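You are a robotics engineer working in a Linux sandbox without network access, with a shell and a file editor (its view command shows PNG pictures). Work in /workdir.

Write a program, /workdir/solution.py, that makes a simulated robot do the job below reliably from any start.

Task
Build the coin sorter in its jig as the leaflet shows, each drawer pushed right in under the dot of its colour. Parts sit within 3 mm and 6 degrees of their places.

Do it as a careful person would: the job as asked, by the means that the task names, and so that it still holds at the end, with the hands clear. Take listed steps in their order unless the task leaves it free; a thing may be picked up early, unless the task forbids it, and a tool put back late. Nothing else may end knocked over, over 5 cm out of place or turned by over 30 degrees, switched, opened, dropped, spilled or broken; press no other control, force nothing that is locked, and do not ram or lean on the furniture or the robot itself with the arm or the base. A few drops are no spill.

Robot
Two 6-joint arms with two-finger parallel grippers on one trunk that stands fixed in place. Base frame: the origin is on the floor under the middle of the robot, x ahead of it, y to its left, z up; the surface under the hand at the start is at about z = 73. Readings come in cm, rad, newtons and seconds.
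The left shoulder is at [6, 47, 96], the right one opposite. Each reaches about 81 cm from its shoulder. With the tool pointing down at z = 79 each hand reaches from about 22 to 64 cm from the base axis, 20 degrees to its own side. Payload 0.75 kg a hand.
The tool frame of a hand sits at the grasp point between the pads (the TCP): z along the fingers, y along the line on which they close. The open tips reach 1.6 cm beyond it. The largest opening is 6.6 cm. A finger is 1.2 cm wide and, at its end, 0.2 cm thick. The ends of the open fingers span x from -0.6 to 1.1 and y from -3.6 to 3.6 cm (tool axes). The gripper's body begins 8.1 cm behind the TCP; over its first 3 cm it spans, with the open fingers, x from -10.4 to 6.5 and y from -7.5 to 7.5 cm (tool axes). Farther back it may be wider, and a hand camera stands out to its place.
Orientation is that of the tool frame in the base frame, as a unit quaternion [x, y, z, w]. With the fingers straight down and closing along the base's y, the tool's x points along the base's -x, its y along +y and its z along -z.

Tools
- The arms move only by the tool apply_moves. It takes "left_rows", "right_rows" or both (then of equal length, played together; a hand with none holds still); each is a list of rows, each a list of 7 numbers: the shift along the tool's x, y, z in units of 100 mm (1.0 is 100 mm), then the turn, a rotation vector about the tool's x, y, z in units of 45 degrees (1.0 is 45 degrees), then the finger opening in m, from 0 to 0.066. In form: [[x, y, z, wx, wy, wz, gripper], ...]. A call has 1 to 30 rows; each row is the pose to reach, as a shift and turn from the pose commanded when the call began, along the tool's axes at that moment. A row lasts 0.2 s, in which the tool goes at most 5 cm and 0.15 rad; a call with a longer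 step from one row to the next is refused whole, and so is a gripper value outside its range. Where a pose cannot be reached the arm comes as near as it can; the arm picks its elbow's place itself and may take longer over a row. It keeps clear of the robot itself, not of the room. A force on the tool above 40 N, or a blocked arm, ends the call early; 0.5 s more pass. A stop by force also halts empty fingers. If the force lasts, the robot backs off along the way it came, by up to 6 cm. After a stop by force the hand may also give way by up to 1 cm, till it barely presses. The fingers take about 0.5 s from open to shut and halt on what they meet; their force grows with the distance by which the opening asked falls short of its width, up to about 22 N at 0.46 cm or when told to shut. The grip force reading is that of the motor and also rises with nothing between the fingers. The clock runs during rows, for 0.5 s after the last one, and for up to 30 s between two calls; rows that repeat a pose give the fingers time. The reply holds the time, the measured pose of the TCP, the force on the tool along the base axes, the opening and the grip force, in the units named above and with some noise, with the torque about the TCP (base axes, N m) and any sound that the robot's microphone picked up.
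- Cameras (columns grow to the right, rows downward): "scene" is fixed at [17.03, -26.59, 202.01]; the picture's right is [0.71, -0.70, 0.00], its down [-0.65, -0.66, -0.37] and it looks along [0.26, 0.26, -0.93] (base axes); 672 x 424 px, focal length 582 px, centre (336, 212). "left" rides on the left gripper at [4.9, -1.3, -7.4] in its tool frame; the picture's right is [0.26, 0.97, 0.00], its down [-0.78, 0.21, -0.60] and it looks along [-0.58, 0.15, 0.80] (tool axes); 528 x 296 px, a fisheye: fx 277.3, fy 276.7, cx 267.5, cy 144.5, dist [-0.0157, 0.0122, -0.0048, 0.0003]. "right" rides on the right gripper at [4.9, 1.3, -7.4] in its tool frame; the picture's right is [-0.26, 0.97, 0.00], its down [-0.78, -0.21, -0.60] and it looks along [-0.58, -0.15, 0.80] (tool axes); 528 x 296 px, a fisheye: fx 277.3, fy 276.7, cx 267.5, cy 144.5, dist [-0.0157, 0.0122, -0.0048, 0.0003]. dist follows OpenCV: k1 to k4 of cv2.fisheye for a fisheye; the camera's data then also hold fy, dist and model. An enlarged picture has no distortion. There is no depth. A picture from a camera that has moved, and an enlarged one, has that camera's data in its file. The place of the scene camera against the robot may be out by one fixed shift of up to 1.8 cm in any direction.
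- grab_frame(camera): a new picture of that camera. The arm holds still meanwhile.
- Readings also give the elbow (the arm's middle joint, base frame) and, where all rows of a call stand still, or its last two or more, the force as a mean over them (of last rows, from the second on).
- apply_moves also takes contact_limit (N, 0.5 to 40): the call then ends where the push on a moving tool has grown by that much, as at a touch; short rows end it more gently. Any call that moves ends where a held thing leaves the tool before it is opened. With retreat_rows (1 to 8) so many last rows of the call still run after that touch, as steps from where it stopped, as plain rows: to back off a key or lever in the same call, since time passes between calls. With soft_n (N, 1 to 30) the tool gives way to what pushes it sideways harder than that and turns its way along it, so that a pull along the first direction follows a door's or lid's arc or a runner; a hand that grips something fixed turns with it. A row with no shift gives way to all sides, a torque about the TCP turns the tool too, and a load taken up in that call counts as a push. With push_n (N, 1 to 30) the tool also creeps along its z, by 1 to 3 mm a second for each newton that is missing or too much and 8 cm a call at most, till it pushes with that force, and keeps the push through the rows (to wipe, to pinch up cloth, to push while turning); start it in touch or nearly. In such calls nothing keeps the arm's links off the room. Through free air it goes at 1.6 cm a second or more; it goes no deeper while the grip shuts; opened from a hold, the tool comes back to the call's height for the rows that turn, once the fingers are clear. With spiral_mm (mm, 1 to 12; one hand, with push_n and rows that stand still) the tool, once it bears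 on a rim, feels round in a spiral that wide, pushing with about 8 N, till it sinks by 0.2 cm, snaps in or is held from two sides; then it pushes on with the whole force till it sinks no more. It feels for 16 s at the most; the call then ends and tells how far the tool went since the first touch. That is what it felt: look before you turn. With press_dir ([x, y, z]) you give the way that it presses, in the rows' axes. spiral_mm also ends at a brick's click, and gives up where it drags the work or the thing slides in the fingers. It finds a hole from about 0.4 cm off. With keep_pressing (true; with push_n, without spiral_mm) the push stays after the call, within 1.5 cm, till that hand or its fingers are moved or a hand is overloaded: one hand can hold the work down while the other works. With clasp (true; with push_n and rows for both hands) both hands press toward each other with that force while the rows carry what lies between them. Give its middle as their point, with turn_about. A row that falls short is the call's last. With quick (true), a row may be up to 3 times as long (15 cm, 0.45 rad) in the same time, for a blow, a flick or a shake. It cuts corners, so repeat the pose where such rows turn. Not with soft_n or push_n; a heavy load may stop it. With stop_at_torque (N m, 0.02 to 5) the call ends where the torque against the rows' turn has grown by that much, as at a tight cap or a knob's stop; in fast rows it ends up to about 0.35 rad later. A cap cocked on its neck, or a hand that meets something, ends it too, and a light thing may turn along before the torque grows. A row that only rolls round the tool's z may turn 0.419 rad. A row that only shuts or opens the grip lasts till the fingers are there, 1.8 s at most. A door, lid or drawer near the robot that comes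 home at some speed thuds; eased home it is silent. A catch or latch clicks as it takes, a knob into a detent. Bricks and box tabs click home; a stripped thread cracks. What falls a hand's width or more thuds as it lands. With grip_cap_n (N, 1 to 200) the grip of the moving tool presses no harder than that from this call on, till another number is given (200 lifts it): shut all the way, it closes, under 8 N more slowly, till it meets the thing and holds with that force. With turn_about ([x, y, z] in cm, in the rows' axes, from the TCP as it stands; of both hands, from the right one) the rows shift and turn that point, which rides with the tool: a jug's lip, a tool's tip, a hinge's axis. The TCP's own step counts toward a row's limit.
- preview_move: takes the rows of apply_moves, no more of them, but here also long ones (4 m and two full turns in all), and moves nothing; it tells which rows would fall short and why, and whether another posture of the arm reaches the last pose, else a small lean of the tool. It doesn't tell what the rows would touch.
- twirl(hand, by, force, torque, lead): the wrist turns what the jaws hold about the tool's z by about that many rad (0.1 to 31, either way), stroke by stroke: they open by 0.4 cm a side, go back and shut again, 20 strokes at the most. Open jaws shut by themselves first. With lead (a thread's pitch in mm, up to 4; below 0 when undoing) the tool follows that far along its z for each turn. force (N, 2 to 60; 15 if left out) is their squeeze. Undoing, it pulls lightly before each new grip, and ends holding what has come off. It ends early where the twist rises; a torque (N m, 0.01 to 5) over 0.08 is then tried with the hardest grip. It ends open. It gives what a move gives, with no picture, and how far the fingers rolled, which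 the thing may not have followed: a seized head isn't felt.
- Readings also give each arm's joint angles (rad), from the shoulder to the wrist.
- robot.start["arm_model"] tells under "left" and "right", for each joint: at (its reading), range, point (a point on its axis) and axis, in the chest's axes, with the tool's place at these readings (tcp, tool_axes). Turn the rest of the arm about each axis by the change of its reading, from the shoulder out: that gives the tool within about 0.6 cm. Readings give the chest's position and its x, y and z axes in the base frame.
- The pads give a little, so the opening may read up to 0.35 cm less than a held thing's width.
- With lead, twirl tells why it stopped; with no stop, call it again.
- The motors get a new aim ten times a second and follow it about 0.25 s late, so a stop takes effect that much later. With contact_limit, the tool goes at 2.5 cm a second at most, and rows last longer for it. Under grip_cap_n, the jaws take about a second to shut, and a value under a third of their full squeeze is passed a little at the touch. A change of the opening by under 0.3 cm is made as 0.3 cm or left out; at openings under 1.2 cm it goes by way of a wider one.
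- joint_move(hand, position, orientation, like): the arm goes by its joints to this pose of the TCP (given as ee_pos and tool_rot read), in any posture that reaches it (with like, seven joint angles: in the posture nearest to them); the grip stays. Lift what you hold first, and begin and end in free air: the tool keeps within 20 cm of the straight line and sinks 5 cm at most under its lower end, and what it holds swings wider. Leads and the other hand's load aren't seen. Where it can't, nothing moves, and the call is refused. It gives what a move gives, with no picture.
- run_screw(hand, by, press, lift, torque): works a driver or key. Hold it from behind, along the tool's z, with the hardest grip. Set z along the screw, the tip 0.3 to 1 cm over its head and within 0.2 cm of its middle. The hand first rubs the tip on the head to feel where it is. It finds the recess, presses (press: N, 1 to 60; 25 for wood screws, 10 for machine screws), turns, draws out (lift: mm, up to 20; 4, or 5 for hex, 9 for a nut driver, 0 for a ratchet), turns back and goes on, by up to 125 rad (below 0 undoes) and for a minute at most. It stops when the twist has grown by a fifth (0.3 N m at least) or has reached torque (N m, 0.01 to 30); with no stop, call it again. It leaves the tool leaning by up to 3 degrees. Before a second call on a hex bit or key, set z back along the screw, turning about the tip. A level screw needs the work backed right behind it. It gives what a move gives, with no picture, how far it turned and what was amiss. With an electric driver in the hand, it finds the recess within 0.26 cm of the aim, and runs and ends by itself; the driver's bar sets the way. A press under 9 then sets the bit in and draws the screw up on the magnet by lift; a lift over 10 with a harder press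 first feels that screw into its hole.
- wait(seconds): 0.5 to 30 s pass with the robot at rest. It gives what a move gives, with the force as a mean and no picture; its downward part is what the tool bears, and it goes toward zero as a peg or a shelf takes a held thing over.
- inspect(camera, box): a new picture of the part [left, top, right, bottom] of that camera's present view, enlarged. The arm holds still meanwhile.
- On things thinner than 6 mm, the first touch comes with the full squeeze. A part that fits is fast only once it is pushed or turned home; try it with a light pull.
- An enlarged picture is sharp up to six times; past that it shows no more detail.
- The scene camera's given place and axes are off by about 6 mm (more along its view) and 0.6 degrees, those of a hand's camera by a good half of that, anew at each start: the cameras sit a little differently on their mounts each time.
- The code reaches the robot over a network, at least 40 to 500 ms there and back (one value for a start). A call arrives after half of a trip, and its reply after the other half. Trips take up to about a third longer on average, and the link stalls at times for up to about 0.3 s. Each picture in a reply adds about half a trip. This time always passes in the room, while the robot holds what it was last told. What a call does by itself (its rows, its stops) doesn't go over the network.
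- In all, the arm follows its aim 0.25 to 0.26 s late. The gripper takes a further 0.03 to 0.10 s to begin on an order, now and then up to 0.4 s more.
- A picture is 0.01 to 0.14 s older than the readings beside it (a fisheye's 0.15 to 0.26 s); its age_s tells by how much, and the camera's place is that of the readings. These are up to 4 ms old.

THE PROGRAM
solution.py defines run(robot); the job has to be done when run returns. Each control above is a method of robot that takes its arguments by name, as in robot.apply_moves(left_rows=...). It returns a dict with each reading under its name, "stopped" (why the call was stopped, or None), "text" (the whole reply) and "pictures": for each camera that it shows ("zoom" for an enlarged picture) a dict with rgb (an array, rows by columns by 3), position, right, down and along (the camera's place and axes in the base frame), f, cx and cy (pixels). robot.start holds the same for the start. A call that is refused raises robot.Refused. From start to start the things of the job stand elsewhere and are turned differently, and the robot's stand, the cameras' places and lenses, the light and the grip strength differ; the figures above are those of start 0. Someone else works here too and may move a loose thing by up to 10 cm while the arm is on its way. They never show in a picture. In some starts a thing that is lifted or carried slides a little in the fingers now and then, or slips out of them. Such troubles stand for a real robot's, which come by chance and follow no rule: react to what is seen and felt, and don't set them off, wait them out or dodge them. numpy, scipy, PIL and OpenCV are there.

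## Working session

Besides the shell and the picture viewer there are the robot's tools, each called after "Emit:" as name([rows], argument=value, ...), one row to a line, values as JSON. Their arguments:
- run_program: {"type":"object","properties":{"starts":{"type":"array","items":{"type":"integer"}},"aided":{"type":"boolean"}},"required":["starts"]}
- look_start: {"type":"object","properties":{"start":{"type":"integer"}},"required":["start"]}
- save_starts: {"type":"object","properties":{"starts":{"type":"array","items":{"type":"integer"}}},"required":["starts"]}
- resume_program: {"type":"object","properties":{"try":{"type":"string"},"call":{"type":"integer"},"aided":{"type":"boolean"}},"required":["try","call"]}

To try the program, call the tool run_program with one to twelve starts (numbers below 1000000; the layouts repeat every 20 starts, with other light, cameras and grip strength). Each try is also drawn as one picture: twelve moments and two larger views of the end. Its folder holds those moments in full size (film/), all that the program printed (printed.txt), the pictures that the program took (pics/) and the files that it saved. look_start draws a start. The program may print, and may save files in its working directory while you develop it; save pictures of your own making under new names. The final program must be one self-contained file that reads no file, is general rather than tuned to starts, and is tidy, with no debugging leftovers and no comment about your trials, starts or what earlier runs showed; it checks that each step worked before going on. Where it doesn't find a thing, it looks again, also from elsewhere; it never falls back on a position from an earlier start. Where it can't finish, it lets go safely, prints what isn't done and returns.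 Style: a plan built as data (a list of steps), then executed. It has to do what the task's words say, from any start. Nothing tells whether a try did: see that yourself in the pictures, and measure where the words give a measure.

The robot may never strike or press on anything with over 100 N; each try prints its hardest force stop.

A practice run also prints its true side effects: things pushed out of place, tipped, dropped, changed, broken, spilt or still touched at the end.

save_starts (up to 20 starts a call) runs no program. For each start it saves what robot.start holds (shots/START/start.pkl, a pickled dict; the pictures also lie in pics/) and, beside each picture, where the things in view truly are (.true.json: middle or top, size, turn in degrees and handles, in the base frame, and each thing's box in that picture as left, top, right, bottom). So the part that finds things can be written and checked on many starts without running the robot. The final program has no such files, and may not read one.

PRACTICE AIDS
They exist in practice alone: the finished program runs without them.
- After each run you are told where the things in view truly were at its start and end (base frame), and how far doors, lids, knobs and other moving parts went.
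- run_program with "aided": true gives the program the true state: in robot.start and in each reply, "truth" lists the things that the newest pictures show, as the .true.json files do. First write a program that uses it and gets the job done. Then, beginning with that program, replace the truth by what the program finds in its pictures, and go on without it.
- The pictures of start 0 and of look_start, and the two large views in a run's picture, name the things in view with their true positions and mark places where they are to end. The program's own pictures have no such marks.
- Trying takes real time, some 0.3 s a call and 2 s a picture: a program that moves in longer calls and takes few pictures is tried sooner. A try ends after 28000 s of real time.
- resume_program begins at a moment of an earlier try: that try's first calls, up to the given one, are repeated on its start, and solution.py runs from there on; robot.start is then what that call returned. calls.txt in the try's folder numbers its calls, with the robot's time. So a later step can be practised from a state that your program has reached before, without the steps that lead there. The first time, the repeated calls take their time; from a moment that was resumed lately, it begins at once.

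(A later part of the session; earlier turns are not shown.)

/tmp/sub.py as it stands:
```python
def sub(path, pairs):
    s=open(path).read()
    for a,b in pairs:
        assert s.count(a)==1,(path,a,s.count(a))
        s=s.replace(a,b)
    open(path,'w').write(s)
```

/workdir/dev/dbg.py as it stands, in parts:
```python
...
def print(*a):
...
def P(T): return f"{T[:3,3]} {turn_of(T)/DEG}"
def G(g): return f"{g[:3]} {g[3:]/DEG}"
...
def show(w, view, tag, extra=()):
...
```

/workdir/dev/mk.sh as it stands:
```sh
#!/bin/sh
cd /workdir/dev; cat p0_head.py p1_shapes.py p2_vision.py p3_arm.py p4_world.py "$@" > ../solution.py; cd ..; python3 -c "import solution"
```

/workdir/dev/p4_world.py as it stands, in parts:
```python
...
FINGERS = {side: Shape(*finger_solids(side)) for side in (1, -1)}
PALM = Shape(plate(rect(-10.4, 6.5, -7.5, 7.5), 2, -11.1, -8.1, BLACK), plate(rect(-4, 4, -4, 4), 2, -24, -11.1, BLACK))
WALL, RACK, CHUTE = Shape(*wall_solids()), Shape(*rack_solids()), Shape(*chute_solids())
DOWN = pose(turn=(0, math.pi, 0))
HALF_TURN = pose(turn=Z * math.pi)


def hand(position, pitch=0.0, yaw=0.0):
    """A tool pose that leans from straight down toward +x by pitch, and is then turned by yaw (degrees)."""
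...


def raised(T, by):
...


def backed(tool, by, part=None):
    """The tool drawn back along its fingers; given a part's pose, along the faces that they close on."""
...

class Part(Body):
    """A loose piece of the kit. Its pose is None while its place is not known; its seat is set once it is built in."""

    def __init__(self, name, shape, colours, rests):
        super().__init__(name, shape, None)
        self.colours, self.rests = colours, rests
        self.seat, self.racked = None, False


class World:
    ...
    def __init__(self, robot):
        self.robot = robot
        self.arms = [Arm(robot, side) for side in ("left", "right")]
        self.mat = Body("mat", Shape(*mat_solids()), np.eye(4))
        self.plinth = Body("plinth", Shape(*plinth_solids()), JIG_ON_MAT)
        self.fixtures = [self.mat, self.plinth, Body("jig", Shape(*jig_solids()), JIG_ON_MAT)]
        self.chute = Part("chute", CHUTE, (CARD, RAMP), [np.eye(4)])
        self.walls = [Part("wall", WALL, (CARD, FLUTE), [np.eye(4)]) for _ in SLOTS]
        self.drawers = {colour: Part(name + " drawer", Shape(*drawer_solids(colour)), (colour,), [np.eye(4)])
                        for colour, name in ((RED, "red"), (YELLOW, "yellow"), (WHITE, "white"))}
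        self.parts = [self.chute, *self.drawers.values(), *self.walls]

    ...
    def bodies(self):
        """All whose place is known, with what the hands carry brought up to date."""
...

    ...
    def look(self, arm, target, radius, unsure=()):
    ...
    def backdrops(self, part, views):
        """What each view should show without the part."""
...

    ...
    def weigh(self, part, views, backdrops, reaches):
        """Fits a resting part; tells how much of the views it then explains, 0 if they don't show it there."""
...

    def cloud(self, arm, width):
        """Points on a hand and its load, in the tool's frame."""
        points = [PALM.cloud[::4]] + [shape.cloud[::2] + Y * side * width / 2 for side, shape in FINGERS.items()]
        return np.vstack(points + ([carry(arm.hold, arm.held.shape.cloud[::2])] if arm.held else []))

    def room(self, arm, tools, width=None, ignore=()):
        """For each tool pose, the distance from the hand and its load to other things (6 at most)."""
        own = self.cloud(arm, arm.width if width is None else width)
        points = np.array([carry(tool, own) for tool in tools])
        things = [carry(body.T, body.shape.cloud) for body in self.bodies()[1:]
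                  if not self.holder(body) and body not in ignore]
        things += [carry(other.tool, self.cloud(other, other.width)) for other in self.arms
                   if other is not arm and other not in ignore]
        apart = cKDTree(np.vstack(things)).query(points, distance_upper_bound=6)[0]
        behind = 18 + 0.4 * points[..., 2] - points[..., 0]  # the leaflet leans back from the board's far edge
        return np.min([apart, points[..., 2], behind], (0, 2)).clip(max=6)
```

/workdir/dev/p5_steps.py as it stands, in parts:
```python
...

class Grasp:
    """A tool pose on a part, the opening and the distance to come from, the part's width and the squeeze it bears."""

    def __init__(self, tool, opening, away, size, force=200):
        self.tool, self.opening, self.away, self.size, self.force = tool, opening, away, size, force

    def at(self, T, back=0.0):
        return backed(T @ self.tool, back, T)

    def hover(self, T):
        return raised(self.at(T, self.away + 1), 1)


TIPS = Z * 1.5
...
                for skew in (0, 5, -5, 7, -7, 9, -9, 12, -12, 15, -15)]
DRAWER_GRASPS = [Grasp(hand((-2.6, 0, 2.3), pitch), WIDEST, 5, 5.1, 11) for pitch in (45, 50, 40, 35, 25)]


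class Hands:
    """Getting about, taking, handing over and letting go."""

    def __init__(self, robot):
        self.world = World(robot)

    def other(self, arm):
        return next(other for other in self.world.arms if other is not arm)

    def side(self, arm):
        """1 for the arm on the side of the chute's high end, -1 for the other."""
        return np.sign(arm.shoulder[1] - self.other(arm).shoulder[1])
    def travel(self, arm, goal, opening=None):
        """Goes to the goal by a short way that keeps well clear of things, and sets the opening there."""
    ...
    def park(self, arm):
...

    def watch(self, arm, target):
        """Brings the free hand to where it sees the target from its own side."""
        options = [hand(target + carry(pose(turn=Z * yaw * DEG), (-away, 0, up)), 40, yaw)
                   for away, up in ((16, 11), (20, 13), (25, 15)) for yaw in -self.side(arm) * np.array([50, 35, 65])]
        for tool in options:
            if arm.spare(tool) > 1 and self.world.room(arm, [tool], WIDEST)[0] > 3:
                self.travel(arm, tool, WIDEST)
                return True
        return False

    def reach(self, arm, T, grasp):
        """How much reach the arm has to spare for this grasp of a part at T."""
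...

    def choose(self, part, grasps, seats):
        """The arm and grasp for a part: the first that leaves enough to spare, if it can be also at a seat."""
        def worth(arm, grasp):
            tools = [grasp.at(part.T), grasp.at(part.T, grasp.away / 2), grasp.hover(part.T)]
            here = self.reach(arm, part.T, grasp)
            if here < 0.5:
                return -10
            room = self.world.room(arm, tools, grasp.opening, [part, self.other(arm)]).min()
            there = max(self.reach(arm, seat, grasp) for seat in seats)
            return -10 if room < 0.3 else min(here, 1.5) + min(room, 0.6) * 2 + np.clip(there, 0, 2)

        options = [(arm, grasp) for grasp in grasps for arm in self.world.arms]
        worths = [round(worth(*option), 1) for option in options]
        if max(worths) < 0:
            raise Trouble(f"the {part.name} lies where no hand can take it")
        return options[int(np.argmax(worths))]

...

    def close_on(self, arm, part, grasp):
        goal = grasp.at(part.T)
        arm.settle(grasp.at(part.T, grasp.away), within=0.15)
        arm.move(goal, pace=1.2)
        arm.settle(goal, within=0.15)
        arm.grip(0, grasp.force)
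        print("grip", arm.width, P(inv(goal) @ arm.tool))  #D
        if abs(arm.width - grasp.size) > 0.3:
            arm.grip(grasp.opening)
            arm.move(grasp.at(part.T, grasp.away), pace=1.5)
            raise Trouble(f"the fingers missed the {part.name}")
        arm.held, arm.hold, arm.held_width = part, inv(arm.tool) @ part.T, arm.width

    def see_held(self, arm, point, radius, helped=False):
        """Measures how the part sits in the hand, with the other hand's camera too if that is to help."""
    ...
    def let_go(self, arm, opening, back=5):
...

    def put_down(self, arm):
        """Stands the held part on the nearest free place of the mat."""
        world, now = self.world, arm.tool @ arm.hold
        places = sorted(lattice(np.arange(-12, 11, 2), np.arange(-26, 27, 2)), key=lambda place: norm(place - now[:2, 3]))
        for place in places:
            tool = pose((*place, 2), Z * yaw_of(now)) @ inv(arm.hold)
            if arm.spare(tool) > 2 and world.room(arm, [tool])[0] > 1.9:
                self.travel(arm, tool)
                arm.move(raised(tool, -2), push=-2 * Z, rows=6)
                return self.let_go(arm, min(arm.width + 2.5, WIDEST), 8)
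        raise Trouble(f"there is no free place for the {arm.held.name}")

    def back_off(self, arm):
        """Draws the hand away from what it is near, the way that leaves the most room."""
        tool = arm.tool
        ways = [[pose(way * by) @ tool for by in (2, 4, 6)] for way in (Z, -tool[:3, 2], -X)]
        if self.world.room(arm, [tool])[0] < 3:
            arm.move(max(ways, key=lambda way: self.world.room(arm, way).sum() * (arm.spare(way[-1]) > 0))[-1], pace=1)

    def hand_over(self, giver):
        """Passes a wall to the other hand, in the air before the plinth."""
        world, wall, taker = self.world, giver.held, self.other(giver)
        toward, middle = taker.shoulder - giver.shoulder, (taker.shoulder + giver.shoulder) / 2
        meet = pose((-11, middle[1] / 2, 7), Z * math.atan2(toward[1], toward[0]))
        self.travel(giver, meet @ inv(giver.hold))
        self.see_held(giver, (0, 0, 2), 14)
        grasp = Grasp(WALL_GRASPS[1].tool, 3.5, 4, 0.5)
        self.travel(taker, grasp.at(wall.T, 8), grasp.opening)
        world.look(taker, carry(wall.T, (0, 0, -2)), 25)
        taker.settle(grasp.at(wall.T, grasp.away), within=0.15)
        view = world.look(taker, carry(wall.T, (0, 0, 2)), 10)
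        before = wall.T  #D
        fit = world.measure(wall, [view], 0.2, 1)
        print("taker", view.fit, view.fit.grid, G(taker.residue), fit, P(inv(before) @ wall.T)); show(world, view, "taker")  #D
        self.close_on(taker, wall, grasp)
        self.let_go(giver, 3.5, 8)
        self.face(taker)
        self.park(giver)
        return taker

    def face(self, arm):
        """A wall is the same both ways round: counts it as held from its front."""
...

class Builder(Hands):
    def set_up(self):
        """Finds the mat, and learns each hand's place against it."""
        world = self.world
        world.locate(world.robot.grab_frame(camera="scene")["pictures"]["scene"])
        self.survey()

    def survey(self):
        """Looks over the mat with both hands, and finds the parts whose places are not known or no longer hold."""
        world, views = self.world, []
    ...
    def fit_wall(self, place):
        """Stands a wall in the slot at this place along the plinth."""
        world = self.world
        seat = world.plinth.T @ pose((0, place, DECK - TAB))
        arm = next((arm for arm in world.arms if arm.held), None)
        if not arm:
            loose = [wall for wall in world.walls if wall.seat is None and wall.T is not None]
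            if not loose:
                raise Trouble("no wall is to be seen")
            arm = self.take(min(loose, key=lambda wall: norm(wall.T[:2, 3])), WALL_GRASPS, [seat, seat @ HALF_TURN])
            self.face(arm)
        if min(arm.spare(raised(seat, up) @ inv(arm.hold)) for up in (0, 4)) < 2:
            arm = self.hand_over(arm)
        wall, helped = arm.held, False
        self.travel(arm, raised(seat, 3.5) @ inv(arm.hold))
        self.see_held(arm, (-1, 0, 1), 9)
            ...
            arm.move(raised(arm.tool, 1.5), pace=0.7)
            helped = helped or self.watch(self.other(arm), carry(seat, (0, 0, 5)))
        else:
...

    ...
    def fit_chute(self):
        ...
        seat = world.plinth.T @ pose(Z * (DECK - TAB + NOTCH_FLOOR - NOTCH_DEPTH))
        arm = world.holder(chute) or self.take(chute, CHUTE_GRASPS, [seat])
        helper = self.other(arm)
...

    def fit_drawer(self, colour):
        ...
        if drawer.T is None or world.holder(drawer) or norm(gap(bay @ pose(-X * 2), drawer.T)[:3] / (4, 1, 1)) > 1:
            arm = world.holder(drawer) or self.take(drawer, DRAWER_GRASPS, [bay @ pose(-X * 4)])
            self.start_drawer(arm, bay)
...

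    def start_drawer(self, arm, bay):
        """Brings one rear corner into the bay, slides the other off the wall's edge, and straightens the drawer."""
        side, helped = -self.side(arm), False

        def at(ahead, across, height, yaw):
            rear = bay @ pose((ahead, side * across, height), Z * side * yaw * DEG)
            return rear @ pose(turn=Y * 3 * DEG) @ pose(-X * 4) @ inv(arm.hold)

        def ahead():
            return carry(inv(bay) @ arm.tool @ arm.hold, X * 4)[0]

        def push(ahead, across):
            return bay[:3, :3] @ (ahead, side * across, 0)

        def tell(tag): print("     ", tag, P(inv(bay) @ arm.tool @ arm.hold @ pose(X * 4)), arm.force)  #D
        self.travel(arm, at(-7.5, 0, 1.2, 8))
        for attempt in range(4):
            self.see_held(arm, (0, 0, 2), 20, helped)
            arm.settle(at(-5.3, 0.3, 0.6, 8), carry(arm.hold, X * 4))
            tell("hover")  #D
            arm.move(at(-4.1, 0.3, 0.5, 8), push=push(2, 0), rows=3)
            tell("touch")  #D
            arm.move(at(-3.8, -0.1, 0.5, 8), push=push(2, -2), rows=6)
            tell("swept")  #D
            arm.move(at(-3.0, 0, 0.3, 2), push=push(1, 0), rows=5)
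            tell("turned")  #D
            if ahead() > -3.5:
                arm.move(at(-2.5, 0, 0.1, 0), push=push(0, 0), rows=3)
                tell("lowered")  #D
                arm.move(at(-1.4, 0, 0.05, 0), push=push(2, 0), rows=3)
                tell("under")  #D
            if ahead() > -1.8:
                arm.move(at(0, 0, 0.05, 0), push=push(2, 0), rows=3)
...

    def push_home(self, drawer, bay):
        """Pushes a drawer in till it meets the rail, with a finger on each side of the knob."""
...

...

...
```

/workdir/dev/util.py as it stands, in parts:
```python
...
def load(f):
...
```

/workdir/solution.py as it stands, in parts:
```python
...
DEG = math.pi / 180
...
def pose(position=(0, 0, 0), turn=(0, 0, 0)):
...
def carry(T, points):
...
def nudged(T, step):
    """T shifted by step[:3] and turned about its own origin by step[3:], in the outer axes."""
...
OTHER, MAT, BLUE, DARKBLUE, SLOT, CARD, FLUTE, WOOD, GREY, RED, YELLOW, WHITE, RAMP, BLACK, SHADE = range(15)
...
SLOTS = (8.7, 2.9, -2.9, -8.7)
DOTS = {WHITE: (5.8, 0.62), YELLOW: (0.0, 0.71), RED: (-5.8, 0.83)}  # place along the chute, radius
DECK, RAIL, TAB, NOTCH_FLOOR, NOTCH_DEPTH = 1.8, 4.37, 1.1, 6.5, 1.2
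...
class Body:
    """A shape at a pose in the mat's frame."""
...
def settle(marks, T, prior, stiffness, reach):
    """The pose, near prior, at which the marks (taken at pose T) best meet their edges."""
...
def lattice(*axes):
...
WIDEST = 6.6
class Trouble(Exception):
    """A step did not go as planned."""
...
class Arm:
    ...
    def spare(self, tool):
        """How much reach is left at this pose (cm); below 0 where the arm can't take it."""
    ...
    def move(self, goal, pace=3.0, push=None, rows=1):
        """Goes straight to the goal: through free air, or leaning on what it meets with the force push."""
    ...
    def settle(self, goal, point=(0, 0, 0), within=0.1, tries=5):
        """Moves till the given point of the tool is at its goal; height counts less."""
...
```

```bash
cd /workdir; cat > /tmp/s.sh <<'E'
#!/bin/sh
# s.sh RUN 'from-regex' 'to-regex'
sed -n "/$2/,/$3/p" /workdir/runs/$1/debug.txt | grep -v "overview\|^ *[0-9]* *    \(wall\|red\|yellow\|white\|chute\)" | sed -E 's/held \[.*\)\] \[[^]]*\] \[[^]]*\]/held/; s/ +/ /g' | cut -c1-170
E
chmod +x /tmp/s.sh; /tmp/s.sh 021_start20 "STEP push in the red" "STEP push in the yel"; /tmp/s.sh 021_start55 "STEP push in the yel" "STEP clear"
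```

```text
180 STEP push in the red drawer
183 take red drawer right 0 452 points, 58% 196 points, 97% [ 0.04 0.01 -0.07] [-0.13 0. -0.06] [v39]
183 push in the red drawer: the red drawer is no longer where it was
197 SURVEY [('red drawer', '[ -4.48 -14.21 -0. ] [-0.45 0.38 2.26]'), ('yellow drawer', '[ 5.41 -21.95 0.05] [-0.15 -0.17 0.2 ]'), ('white drawer', '[ -7.5 -26.48 0.04] [
200 take red drawer right 4 660 points, 68% 279 points, 99% [-0.02 -0.03 -0.04] [ 0.04 -0.11 0.09] [v44]
204 grip 4.96 [-0.24 0.07 0.05] [ 0.07 -0.1 0.32]
207 held 191 points, 73% slid [ 0.1 0.13 -0.08] [ 0.62 -0.17 -0.13] at [-12.35 -6.01 3.77] [0.55 1.98 8.26] [v45]
211 hover [-5.29 0.23 0.54] [-0.31 3.19 7.88] [ 2.4 3.1 -2.7]
212 touch [-3.9 0.47 1.02] [0.25 2.46 8.22] [-6.9 -5.1 1.8]
213 swept [-3.84 0.3 0.77] [-0.03 2.58 8.88] [-2.1 2.8 4.1]
214 turned [-3.77 0.43 0.2 ] [-0.51 3.59 2.92] [-17.8 -14.2 4.3]
214 RESULT drawer 0 -3.7679229078562586
219 held 363 points, 70% slid [-0.27 0.1 0.48] [ 1.77 -5.61 1.67] at [-11.62 -5.69 2.88] [ 1.38 -2.58 1.59] [v46] [v47]
222 hover [-5.35 0.25 0.51] [-0.48 3.07 8.03] [ 6.4 6.9 -2.2]
223 touch [-3.93 0.19 0.69] [-0.12 2.81 8.18] [-5.9 -8.5 1.1]
224 swept [-3.8 -0.13 0.47] [-0.42 2.94 8.49] [0.2 2.7 2.3]
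225 turned [-2.97 0.1 0.43] [0.4 2.63 2.05] [-6. -7.4 1.4]
226 lowered [-2.62 0.17 0.2 ] [0.28 2.8 0.12] [-8.1 -8.7 1.6]
227 under [-1.1 -0.13 0.32] [-0.16 2.77 0.11] [-8.6 -8.4 1.3]
228 in [ 0.22 -0.02 0.21] [-0.2 2.84 -0.09] [-7.2 -9.6 0.9]
229 held 164 points, 71% slid [ 0.02 -0.09 -0.24] [-1.17 0.84 0.33] at [-4.74 -5.85 1.99] [-1.33 3.58 0.36] [v48]
229 RESULT drawer 1 0.24817641859634154
236 front 528 points, 78% 179 points, 85% [-3.77 -0.05 -0. ] [0.01 0.04 0.48] [v49]
240 push [-3.66 0.39 0.68] [-9.6 -7. 3.6]
241 push [-3.68 0.37 0.67] [-1.9 4. -2.9]
244 front 381 points, 86% 74 points, 57% [ 0.37 -0.19 0. ] [ 0. 0.02 -0.77] [v50]
244 STEP push in the yellow drawer
259 STEP push in the yellow drawer
262 take yellow drawer right 2 359 points, 81% 258 points, 85% [-0. -0.05 0.01] [0.02 0.06 0.1 ] [v52]
266 grip 4.97 [-0.01 0.02 -0.02] [-0.16 0.07 -0.27]
269 held 198 points, 83% slid [ 0.09 -0.04 0.07] [-0.12 -0.73 -1.07] at [-12.18 -0.64 3.58] [-0.81 1.51 7.11] [v53]
272 hover [-5.38 0.35 0.53] [-0.54 3.18 8.17] [-0.8 -1.5 -1.1]
273 touch [-4.05 0.64 0.56] [-0.18 3.04 8.07] [-5.9 -6.6 2.5]
274 swept [-3.83 0.15 0.32] [-0.51 3.02 8.3 ] [ 2. 7.1 -3.3]
275 turned [-3.9 0.24 -0.36] [-0.73 3.78 2.22] [-16.8 -11.9 5.3]
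275 RESULT drawer 0 -3.903291123415436
279 held 364 points, 76% slid [-0.09 0.01 0.37] [ 0.72 -6.02 1.57] at [-11.47 0.03 2.49] [ 0.55 -2.83 1.69] [v54] [v55]
281 hover [-5.32 0.34 0.64] [-0.05 2.92 8.06] [-3.5 -5.3 -0.5]
282 touch [-3.91 0.55 1.14] [0.21 2.53 8.29] [-7.9 -7.7 3. ]
283 swept [-3.9 0.42 1.01] [-0.28 2.53 8.74] [-3.9 2.6 3.9]
284 turned [-3.99 0.51 0.31] [-0.34 3.59 2.7 ] [-18.5 -12.5 4.9]
284 RESULT drawer 1 -3.9865103966328372
287 held 359 points, 73% slid [0.02 0.05 0.19] [-0.4 -6.78 0.85] at [-11.27 0.3 2.87] [-0.23 -4.22 1.27] [v56] [v57]
291 hover [-5.38 0.35 0.63] [-0.13 3.15 7.96] [-0.2 3.2 0.2]
292 touch [-3.94 0.45 1.12] [-0.02 2.76 8.28] [-5.8 -7.3 1.9]
293 swept [-3.69 -0.29 0.69] [-0.18 2.86 7.96] [1.2 2.6 2.1]
294 turned [-2.99 0.09 0.68] [0.01 2.72 2.46] [-5.1 -7.5 1.7]
295 lowered [-2.56 0.13 0.5 ] [0.46 2.91 0.01] [-6.1 -7.1 1.4]
296 under [-1.18 0.11 0.29] [0.12 2.86 0.21] [-7.2 -7.8 2.9]
297 in [0.02 0.16 0.28] [0.28 2.83 0.28] [-6.4 -7.1 2.1]
298 held 154 points, 71% slid [ 0.12 -0.02 -0.25] [ 0.14 -0.18 -0.86] at [-4.92 0.09 2. ] [ 0.38 2.6 -0.64] [v58]
298 RESULT drawer 2 0.07971879257079628
305 front 521 points, 79% 181 points, 83% [-3.99 0.16 0. ] [ 0. 0.02 -0.35] [v59]
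309 push [-3.64 0.16 0.69] [-7.4 -6.3 4.2]
310 push [-3.66 0.18 0.68] [ 0.8 2.4 -1.7]
313 front 475 points, 81% 73 points, 61% [ 0.38 -0.09 0. ] [-0. -0.01 -0.6 ] [v60]
313 STEP push in the white drawer
316 take white drawer right 0 258 points, 81% 196 points, 86% [0.01 0.02 0.08] [-0. 0.1 0.1] [v61]
319 grip 4.97 [-0.19 -0.07 0.1 ] [ 0.28 -0.22 -0.42]
323 held 206 points, 75% slid [ 0.09 -0.14 0.07] [-1.24 2.13 -0.22] at [-12.16 4.91 2.92] [-2.31 4.75 7.45] [v62]
328 hover [-5.38 0.51 0.65] [-0.16 2.72 8.21] [-3.2 5.8 -2.4]
329 touch [-4.7 1.07 1.2 ] [0.49 2.81 8.64] [-15.4 -8. 7.7]
330 swept [-4.76 1.1 0.94] [0.18 2.65 9.61] [-11.9 6.8 7. ]
331 turned [-3.57 0.82 1.23] [0.37 2.73 2.96] [-17.4 -10.5 10.7]
331 RESULT drawer 0 -3.5655818587471138
335 held 84 points, 19% slid [-0.92 -0.05 0.12] [ 0.89 6.27 -3.46] at [-11.91 5.27 2.56] [ 0.56 9.37 -3.49]
335 wider -40 105 points, 26% slid [-0.74 -1.04 1.03] [ -5.46 0.14 -16.39]
335 wider -32 109 points, 27% slid [-0.49 -0.27 0.97] [-1.14 -0.55 -5.68]
335 wider -24 156 points, 33% slid [-0.33 -0.04 1.35] [-1.53 -6.06 -1.62]
335 wider -16 119 points, 28% slid [-0.33 -0.01 1.34] [-1.4 -5.99 -1.47]
335 wider -8 142 points, 37% slid [-0.86 -0.23 0.37] [-0.69 9.59 -5.5 ]
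335 wider 0 358 points, 87% slid [-1.72 -0.13 -0.28] [-0.97 22.91 -3.67]
335 wider 8 357 points, 87% slid [-1.72 -0.13 -0.28] [-0.98 22.93 -3.68]
335 wider 16 358 points, 87% slid [-1.72 -0.13 -0.28] [-0.99 22.92 -3.69]
335 wider 24 354 points, 86% slid [-1.72 -0.13 -0.28] [-0.99 22.95 -3.7 ]
335 wider 32 356 points, 87% slid [-1.72 -0.13 -0.28] [-0.99 22.93 -3.69]
335 wider 40 354 points, 86% slid [-1.72 -0.14 -0.28] [-1.01 22.93 -3.73] [v63] [v64]
337 hover [-5.31 0.33 0.72] [-0.34 2.75 8.38] [0.5 1.6 3. ]
338 touch [-3.91 -0.03 0.34] [-0.4 2.97 7.76] [-2. -5.4 4.3]
339 swept [-3.66 -0.37 0.31] [-0.07 2.97 7.28] [ 2.3 5.5 -3.8]
340 turned [-2.97 -0.26 0.15] [-0.11 2.97 1.75] [-2.4 -6.7 3.4]
341 lowered [-2.55 -0.08 0.04] [ 0.08 2.99 -0.03] [-3.3 -7.3 4.7]
342 under [-1.09 -0.25 0.1 ] [-0.09 2.74 -0.43] [-3.8 -6.3 2.9]
343 in [-0.13 -0.09 0. ] [-0.01 3. -0.22] [-12.4 -11.3 8.2]
344 held 178 points, 80% slid [ 0.13 0.07 -0.06] [0.13 0.05 1.17] at [-4.99 5.79 1.99] [0.11 3.02 0.9 ] [v65]
344 RESULT drawer 1 -0.00028882543896857626
351 front 672 points, 88% 106 points, 59% [-4.02 -0.01 0. ] [0.01 0.01 0.82] [v66]
355 push [-3.74 -0.01 0.76] [-7.8 -8.6 5.2]
356 push [-3.68 0.24 0.7 ] [-7.5 -7.5 2.7]
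359 front 594 points, 85% 84 points, 61% [ 0.38 -0.11 0. ] [-0. -0. -0.08] [v67]
359 STEP clear the hands
```

```bash
cd /workdir/dev; python3 - <<'E'
import sys; sys.path.insert(0,'/tmp')
from sub import sub
s=open('p5_steps.py').read()
a=s.index('class Grasp:'); b=s.index('class Hands:')
open('p5_steps.py','w').write(s[:a]+s[b:])
sub('p4_world.py',[
('''class Part(Body):
    """A loose piece of the kit. Its pose is None while its place is not known; its seat is set once it is built in."""

    def __init__(self, name, shape, colours, rests):
        super().__init__(name, shape, None)
        self.colours, self.rests = colours, rests
''','''class Grasp:
    """A tool pose on a part, the opening and the distance to come from, the part's width and the squeeze it bears."""

    def __init__(self, tool, opening, away, size, force=200):
        self.tool, self.opening, self.away, self.size, self.force = tool, opening, away, size, force

    def at(self, T, back=0.0):
        return backed(T @ self.tool, back, T)

    def hover(self, T):
        return raised(self.at(T, self.away + 1), 1)


# For each kind of part: the grasps to build with, and spare ones that only serve to move it to a better place.
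WALL_GRASPS = [Grasp(turn @ hand((-2.4, 0, 5.6), 57), 2.4, 5, 0.5) for turn in (np.eye(4), HALF_TURN)], []
CHUTE_GRASPS = [Grasp(hand((0, 5, 5.8), 60, -90) @ pose(TIPS, X * skew * DEG) @ pose(-TIPS), WIDEST, 9, 4.0, 25)
                for skew in (0, 5, -5, 7, -7, 9, -9, 12, -12, 15, -15)], []
DRAWER_GRASPS = ([Grasp(hand((-2.6, 0, 2.3), pitch), WIDEST, 5, 5.1, 11) for pitch in (45, 50, 40, 35, 25)],
                 [Grasp(hand((0, side * 2.4, 3.0), pitch), 1.8, 5, 0.3, 11)
                  for pitch in (35, 20, 0, -20, -35) for side in (1, -1)]
                 + [Grasp(hand((side * 3.85, 0, 3.3), pitch, yaw), 1.8, 5, 0.3, 11)
                    for pitch in (20, 0) for side in (-1, 1) for yaw in (90, -90)])


class Part(Body):
    """A loose piece of the kit. Its pose is None while its place is not known; its seat is set once it is built in."""

    def __init__(self, name, shape, colours, rests, grasps):
        super().__init__(name, shape, None)
        self.colours, self.rests, (self.grasps, self.spare_grasps) = colours, rests, grasps
'''),
('''HALF_TURN = pose(turn=Z * math.pi)
''','''HALF_TURN = pose(turn=Z * math.pi)
TIPS = Z * 1.5
'''),
('''(CARD, RAMP), [np.eye(4)])''','''(CARD, RAMP), [np.eye(4)], CHUTE_GRASPS)'''),
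('''(CARD, FLUTE), [np.eye(4)])''','''(CARD, FLUTE), [np.eye(4)], WALL_GRASPS)'''),
('''(colour,), [np.eye(4)])''','''(colour,), [np.eye(4)],
                                     DRAWER_GRASPS)'''),
])
s=open('p5_steps.py').read()
a=s.index('    def choose(self'); b=s.index('    def close_on(self')
s=s[:a]+'''    def choose(self, part, T, grasps, seats=(), room=0.3):
        """The arm and grasp for a part at T: the first that leaves enough to spare, if it can be also at a seat."""
        def worth(arm, grasp):
            here = self.reach(arm, T, grasp)
            if here < 0.5:
                return -1
            tools = [grasp.at(T), grasp.at(T, grasp.away / 2), grasp.hover(T)]
            clear = self.world.room(arm, tools, grasp.opening, [part, self.other(arm)]).min()
            there = max([0] + [self.reach(arm, seat, grasp) for seat in seats])
            return -1 if clear < room else min(here, 1.5) + min(clear, 0.6) * 2 + min(there, 2)

        options = [(arm, grasp) for grasp in grasps for arm in self.world.arms]
        worths = [round(worth(*option), 1) for option in options]
        return options[int(np.argmax(worths))] if max(worths, default=-1) > 0 else None

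    def take(self, part, seats):
        """Gets a part into a hand, ready to build with; moves it to a better place first if need be."""
        if part.T is None:
            raise Trouble(f"the {part.name} is not to be seen")
        if not self.choose(part, part.T, part.grasps):
            self.put_down(self.pick_up(part, part.spare_grasps))
        return self.pick_up(part, part.grasps, seats)

    def pick_up(self, part, grasps, seats=()):
        """Takes a close look at the part, grips it and lifts it."""
        world, choice = self.world, self.choose(part, part.T, grasps, seats)
        if not choice:
            raise Trouble(f"the {part.name} lies where no hand can take it")
        arm, grasp = choice
        self.park(self.other(arm))
        self.travel(arm, grasp.hover(part.T), grasp.opening)
        view = world.look(arm, grasp.at(part.T)[:3, 3] * (1, 1, 0.3), 16, unsure=[part])
        seen = world.weigh(part, [view], world.backdrops(part, [view]), (14, 7, 4))
        print("take", part.name, arm.side, grasps.index(grasp), view.fit, view.fit.grid, G(arm.residue)); show(world, view, "take")  #D
        if not seen:
            part.T = None
            raise Trouble(f"the {part.name} is no longer where it was")
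        self.close_on(arm, part, grasp)
        arm.move(raised(arm.tool, 3), pace=1)
        return arm

'''+s[b:]
a=s.index('    def put_down(self'); b=s.index('    def back_off(self')
s=s[:a]+'''    def put_down(self, arm):
        """Stands the held part on the nearest free place of the mat where it is easy to take."""
        world, part = self.world, arm.held
        here = self.see_held(arm, (0, 0, 1), 20)[:2, 3]
        for place in sorted(lattice(np.arange(-12, 11, 2), np.arange(-26, 27, 2)), key=lambda place: norm(place - here)):
            T = pose((*place, 0))
            tool = raised(T, 2.5) @ inv(arm.hold)
            if world.room(arm, [tool])[0] > 2 and arm.spare(tool) > 2 and self.choose(part, T, part.grasps[:1], room=0.7):
                self.travel(arm, tool)
                arm.move(raised(tool, -2.5), push=-2 * Z, rows=6)
                self.let_go(arm, min(arm.width + 2.6, WIDEST), 9)
                part.T = T
                return
        raise Trouble(f"there is no free place for the {part.name}")

'''+s[b:]
a=s.index('    def start_drawer(self'); b=s.index('    def push_home(self')
s=s[:a]+'''    def start_drawer(self, arm, bay):
        """Works the held drawer's rear into the bay, stage by stage; where one is blocked, backs out and looks again."""
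        side, helped = -self.side(arm), False

        def at(ahead, across, height, yaw):
            rear = bay @ pose((ahead, side * across, height), Z * side * yaw * DEG)
            return rear @ pose(turn=Y * 3 * DEG) @ pose(-X * 4) @ inv(arm.hold)

        def ahead():
            return carry(inv(bay) @ arm.tool @ arm.hold, X * 4)[0]

        def tell(tag): print("     ", tag, P(inv(bay) @ arm.tool @ arm.hold @ pose(X * 4)), arm.force)  #D
        self.travel(arm, at(-7.5, 0, 1.2, 8))
        for attempt in range(4):
            self.see_held(arm, (0, 0, 2), 20, helped)
            arm.settle(at(-5.3, 0.3, 0.6, 8), carry(arm.hold, X * 4))
            tell("hover")  #D
            for place, (forward, sideways) in DRAWER_STAGES:
                arm.move(at(*place), push=bay[:3, :3] @ (forward, side * sideways, 0), rows=4)
                tell(f"stage {place[0]}")  #D
                if ahead() < place[0] - 0.35:
                    break
            else:
                self.see_held(arm, (0, 0, 2), 20)
            print("RESULT drawer", attempt, ahead())  #D
            if ahead() > -0.6:
                return self.let_go(arm, WIDEST, 6)
            arm.move(pose(bay[:3, 0] * (-7 - ahead())) @ arm.tool, pace=1, push=np.zeros(3))
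            helped = helped or self.watch(self.other(arm), carry(bay, (-9, 0, 2)))
        raise Trouble(f"the {arm.held.name} does not go into its bay")

'''+s[b:]
open('p5_steps.py','w').write(s)
sub('p5_steps.py',[
('''class Builder(Hands):
''','''# A drawer's way into its bay: its rear (ahead, across, height, yaw) and the push (forward, sideways).
DRAWER_STAGES = [
    ((-4.3, 0.3, 0.5, 8), (0.5, 0)),      # one corner between the walls
    ((-4.25, -0.1, 0.5, 8), (0.5, -2.5)),  # that corner against its wall
    ((-3.45, -0.1, 0.45, 6), (1, -2)),     # the other corner in
    ((-2.9, 0, 0.3, 2), (1, 0)),           # straight
    ((-2.4, 0, 0.1, 0), (1, 0)),           # down on the deck
    ((-1.4, 0, 0.05, 0), (1.5, 0)),        # under the chute
    ((0, 0, 0.05, 0), (1.5, 0)),           # half way in
]


class Builder(Hands):
'''),
('''Grasp(WALL_GRASPS[1].tool, 3.5, 4, 0.5)''','''Grasp(wall.grasps[1].tool, 3.5, 4, 0.5)'''),
('''        self.face(taker)
        self.park(giver)
''','''        self.face(taker)
'''),
(''', WALL_GRASPS, [seat, seat @ HALF_TURN])''',''', [seat, seat @ HALF_TURN])'''),
('''        if min(arm.spare(raised(seat, up) @ inv(arm.hold)) for up in (0, 4)) < 2:
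            arm = self.hand_over(arm)
        wall, helped = arm.held, False
''','''        wall, helped, target = arm.held, False, carry(seat, (0, 0, 5))
        if min(arm.spare(raised(seat, up) @ inv(arm.hold)) for up in (0, 4)) < 2:
            arm = self.hand_over(arm)
            helped = self.watch(self.other(arm), target)
'''),
('''self.watch(self.other(arm), carry(seat, (0, 0, 5)))''','''self.watch(self.other(arm), target)'''),
('''        """Brings the free hand to where it sees the target from its own side."""''',
 '''        """Brings the free hand to where it sees the target from its own side; parks it if there is no such place."""'''),
('''                return True
        return False
''','''                return True
        self.park(arm)
        return False
'''),
('''self.take(chute, CHUTE_GRASPS, [seat])''','''self.take(chute, [seat])'''),
('''self.take(drawer, DRAWER_GRASPS, [bay @ pose(-X * 4)])''','''self.take(drawer, [bay @ pose(-X * 4)])'''),
])
sub('p4_world.py',[('''        own = self.cloud(arm, arm.width if width is None else width)''','''        own = self.cloud(arm, arm.width if width is None else width, arm.held not in ignore)'''),
('''    def cloud(self, arm, width):
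        """Points on a hand and its load, in the tool's frame."""
        points = [PALM.cloud[::4]] + [shape.cloud[::2] + Y * side * width / 2 for side, shape in FINGERS.items()]
        return np.vstack(points + ([carry(arm.hold, arm.held.shape.cloud[::2])] if arm.held else []))''',
'''    def cloud(self, arm, width, laden=True):
        """Points on a hand and its load, in the tool's frame."""
        points = [PALM.cloud[::4]] + [shape.cloud[::2] + Y * side * width / 2 for side, shape in FINGERS.items()]
        return np.vstack(points + ([carry(arm.hold, arm.held.shape.cloud[::2])] if arm.held and laden else []))''')])
E
./mk.sh p5_steps.py dbg.py; cd ..; cat > /tmp/sim.py <<'E'
import pickle,numpy as np,sys,time
sys.path.insert(0,'/workdir')
from solution import *
import builtins; print=builtins.print
class R: pass
def make(n,y0,built=True):
    r=R(); r.start=pickle.load(open(f'/workdir/shots/{n}/start.pkl','rb'))
    b=Builder(r); w=b.world
    for a in w.arms: a.base=pose((-54,-y0,-75))
    for k,wall in enumerate(w.walls):
        w.fixtures.append(Body('rack',RACK,pose((-2,16+4.2*k,0))))
        wall.T=wall.seat=w.plinth.T@pose((0,SLOTS[k],.7))
    w.chute.T=w.plinth.T@pose(Z*6) if built else pose((11,18.5,0))
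    for c,p in ((RED,(-7.5,-17.5)),(YELLOW,(5.45,-22)),(WHITE,(-7.5,-26.5))): w.drawers[c].T=pose((*p,0))
    return b,w
E
python3 - <<'E'
import sys; sys.path.insert(0,'/tmp')
from sim import *
from collections import Counter
rng=np.random.default_rng(0)
for n,y0 in ((0,0),(15,-10)):
    b,w=make(n,y0)
    for c in (RED,YELLOW,WHITE):
        d=w.drawers[c]; home=d.T; cnt=Counter(); t=time.time()
        others=cKDTree(np.vstack([carry(x.T,x.shape.cloud) for x in w.bodies()[1:] if x is not d]))
        bad=[]
        while sum(cnt.values())<25:
            a=rng.uniform(0,7); r=rng.uniform(3,10)
            T=nudged(home,np.r_[r*np.cos(a),r*np.sin(a),0,0,0,rng.uniform(-10,10)*DEG])
            if others.query(carry(T,d.shape.cloud))[0].min()<.35 or abs(T[1,3])>31 or abs(T[0,3])>15: continue
            d.T=T
            k='plain' if b.choose(d,T,d.grasps) else 'spare' if b.choose(d,T,d.spare_grasps) else 'none'
            cnt[k]+=1
            if k=='none': bad.append(P(T))
        print(y0,d.name,dict(cnt),bad,round(time.time()-t))
        d.T=w.plinth.T@pose((.37,DOTS[c][0],DECK))
E
```

```text
0 red drawer {'plain': 19, 'spare': 6} [] 10
0 yellow drawer {'plain': 19, 'spare': 6} [] 7
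0 white drawer {'plain': 25} [] 3
-10 red drawer {'plain': 24, 'spare': 1} [] 5
-10 yellow drawer {'spare': 10, 'plain': 15} [] 10
-10 white drawer {'plain': 25} [] 3
```

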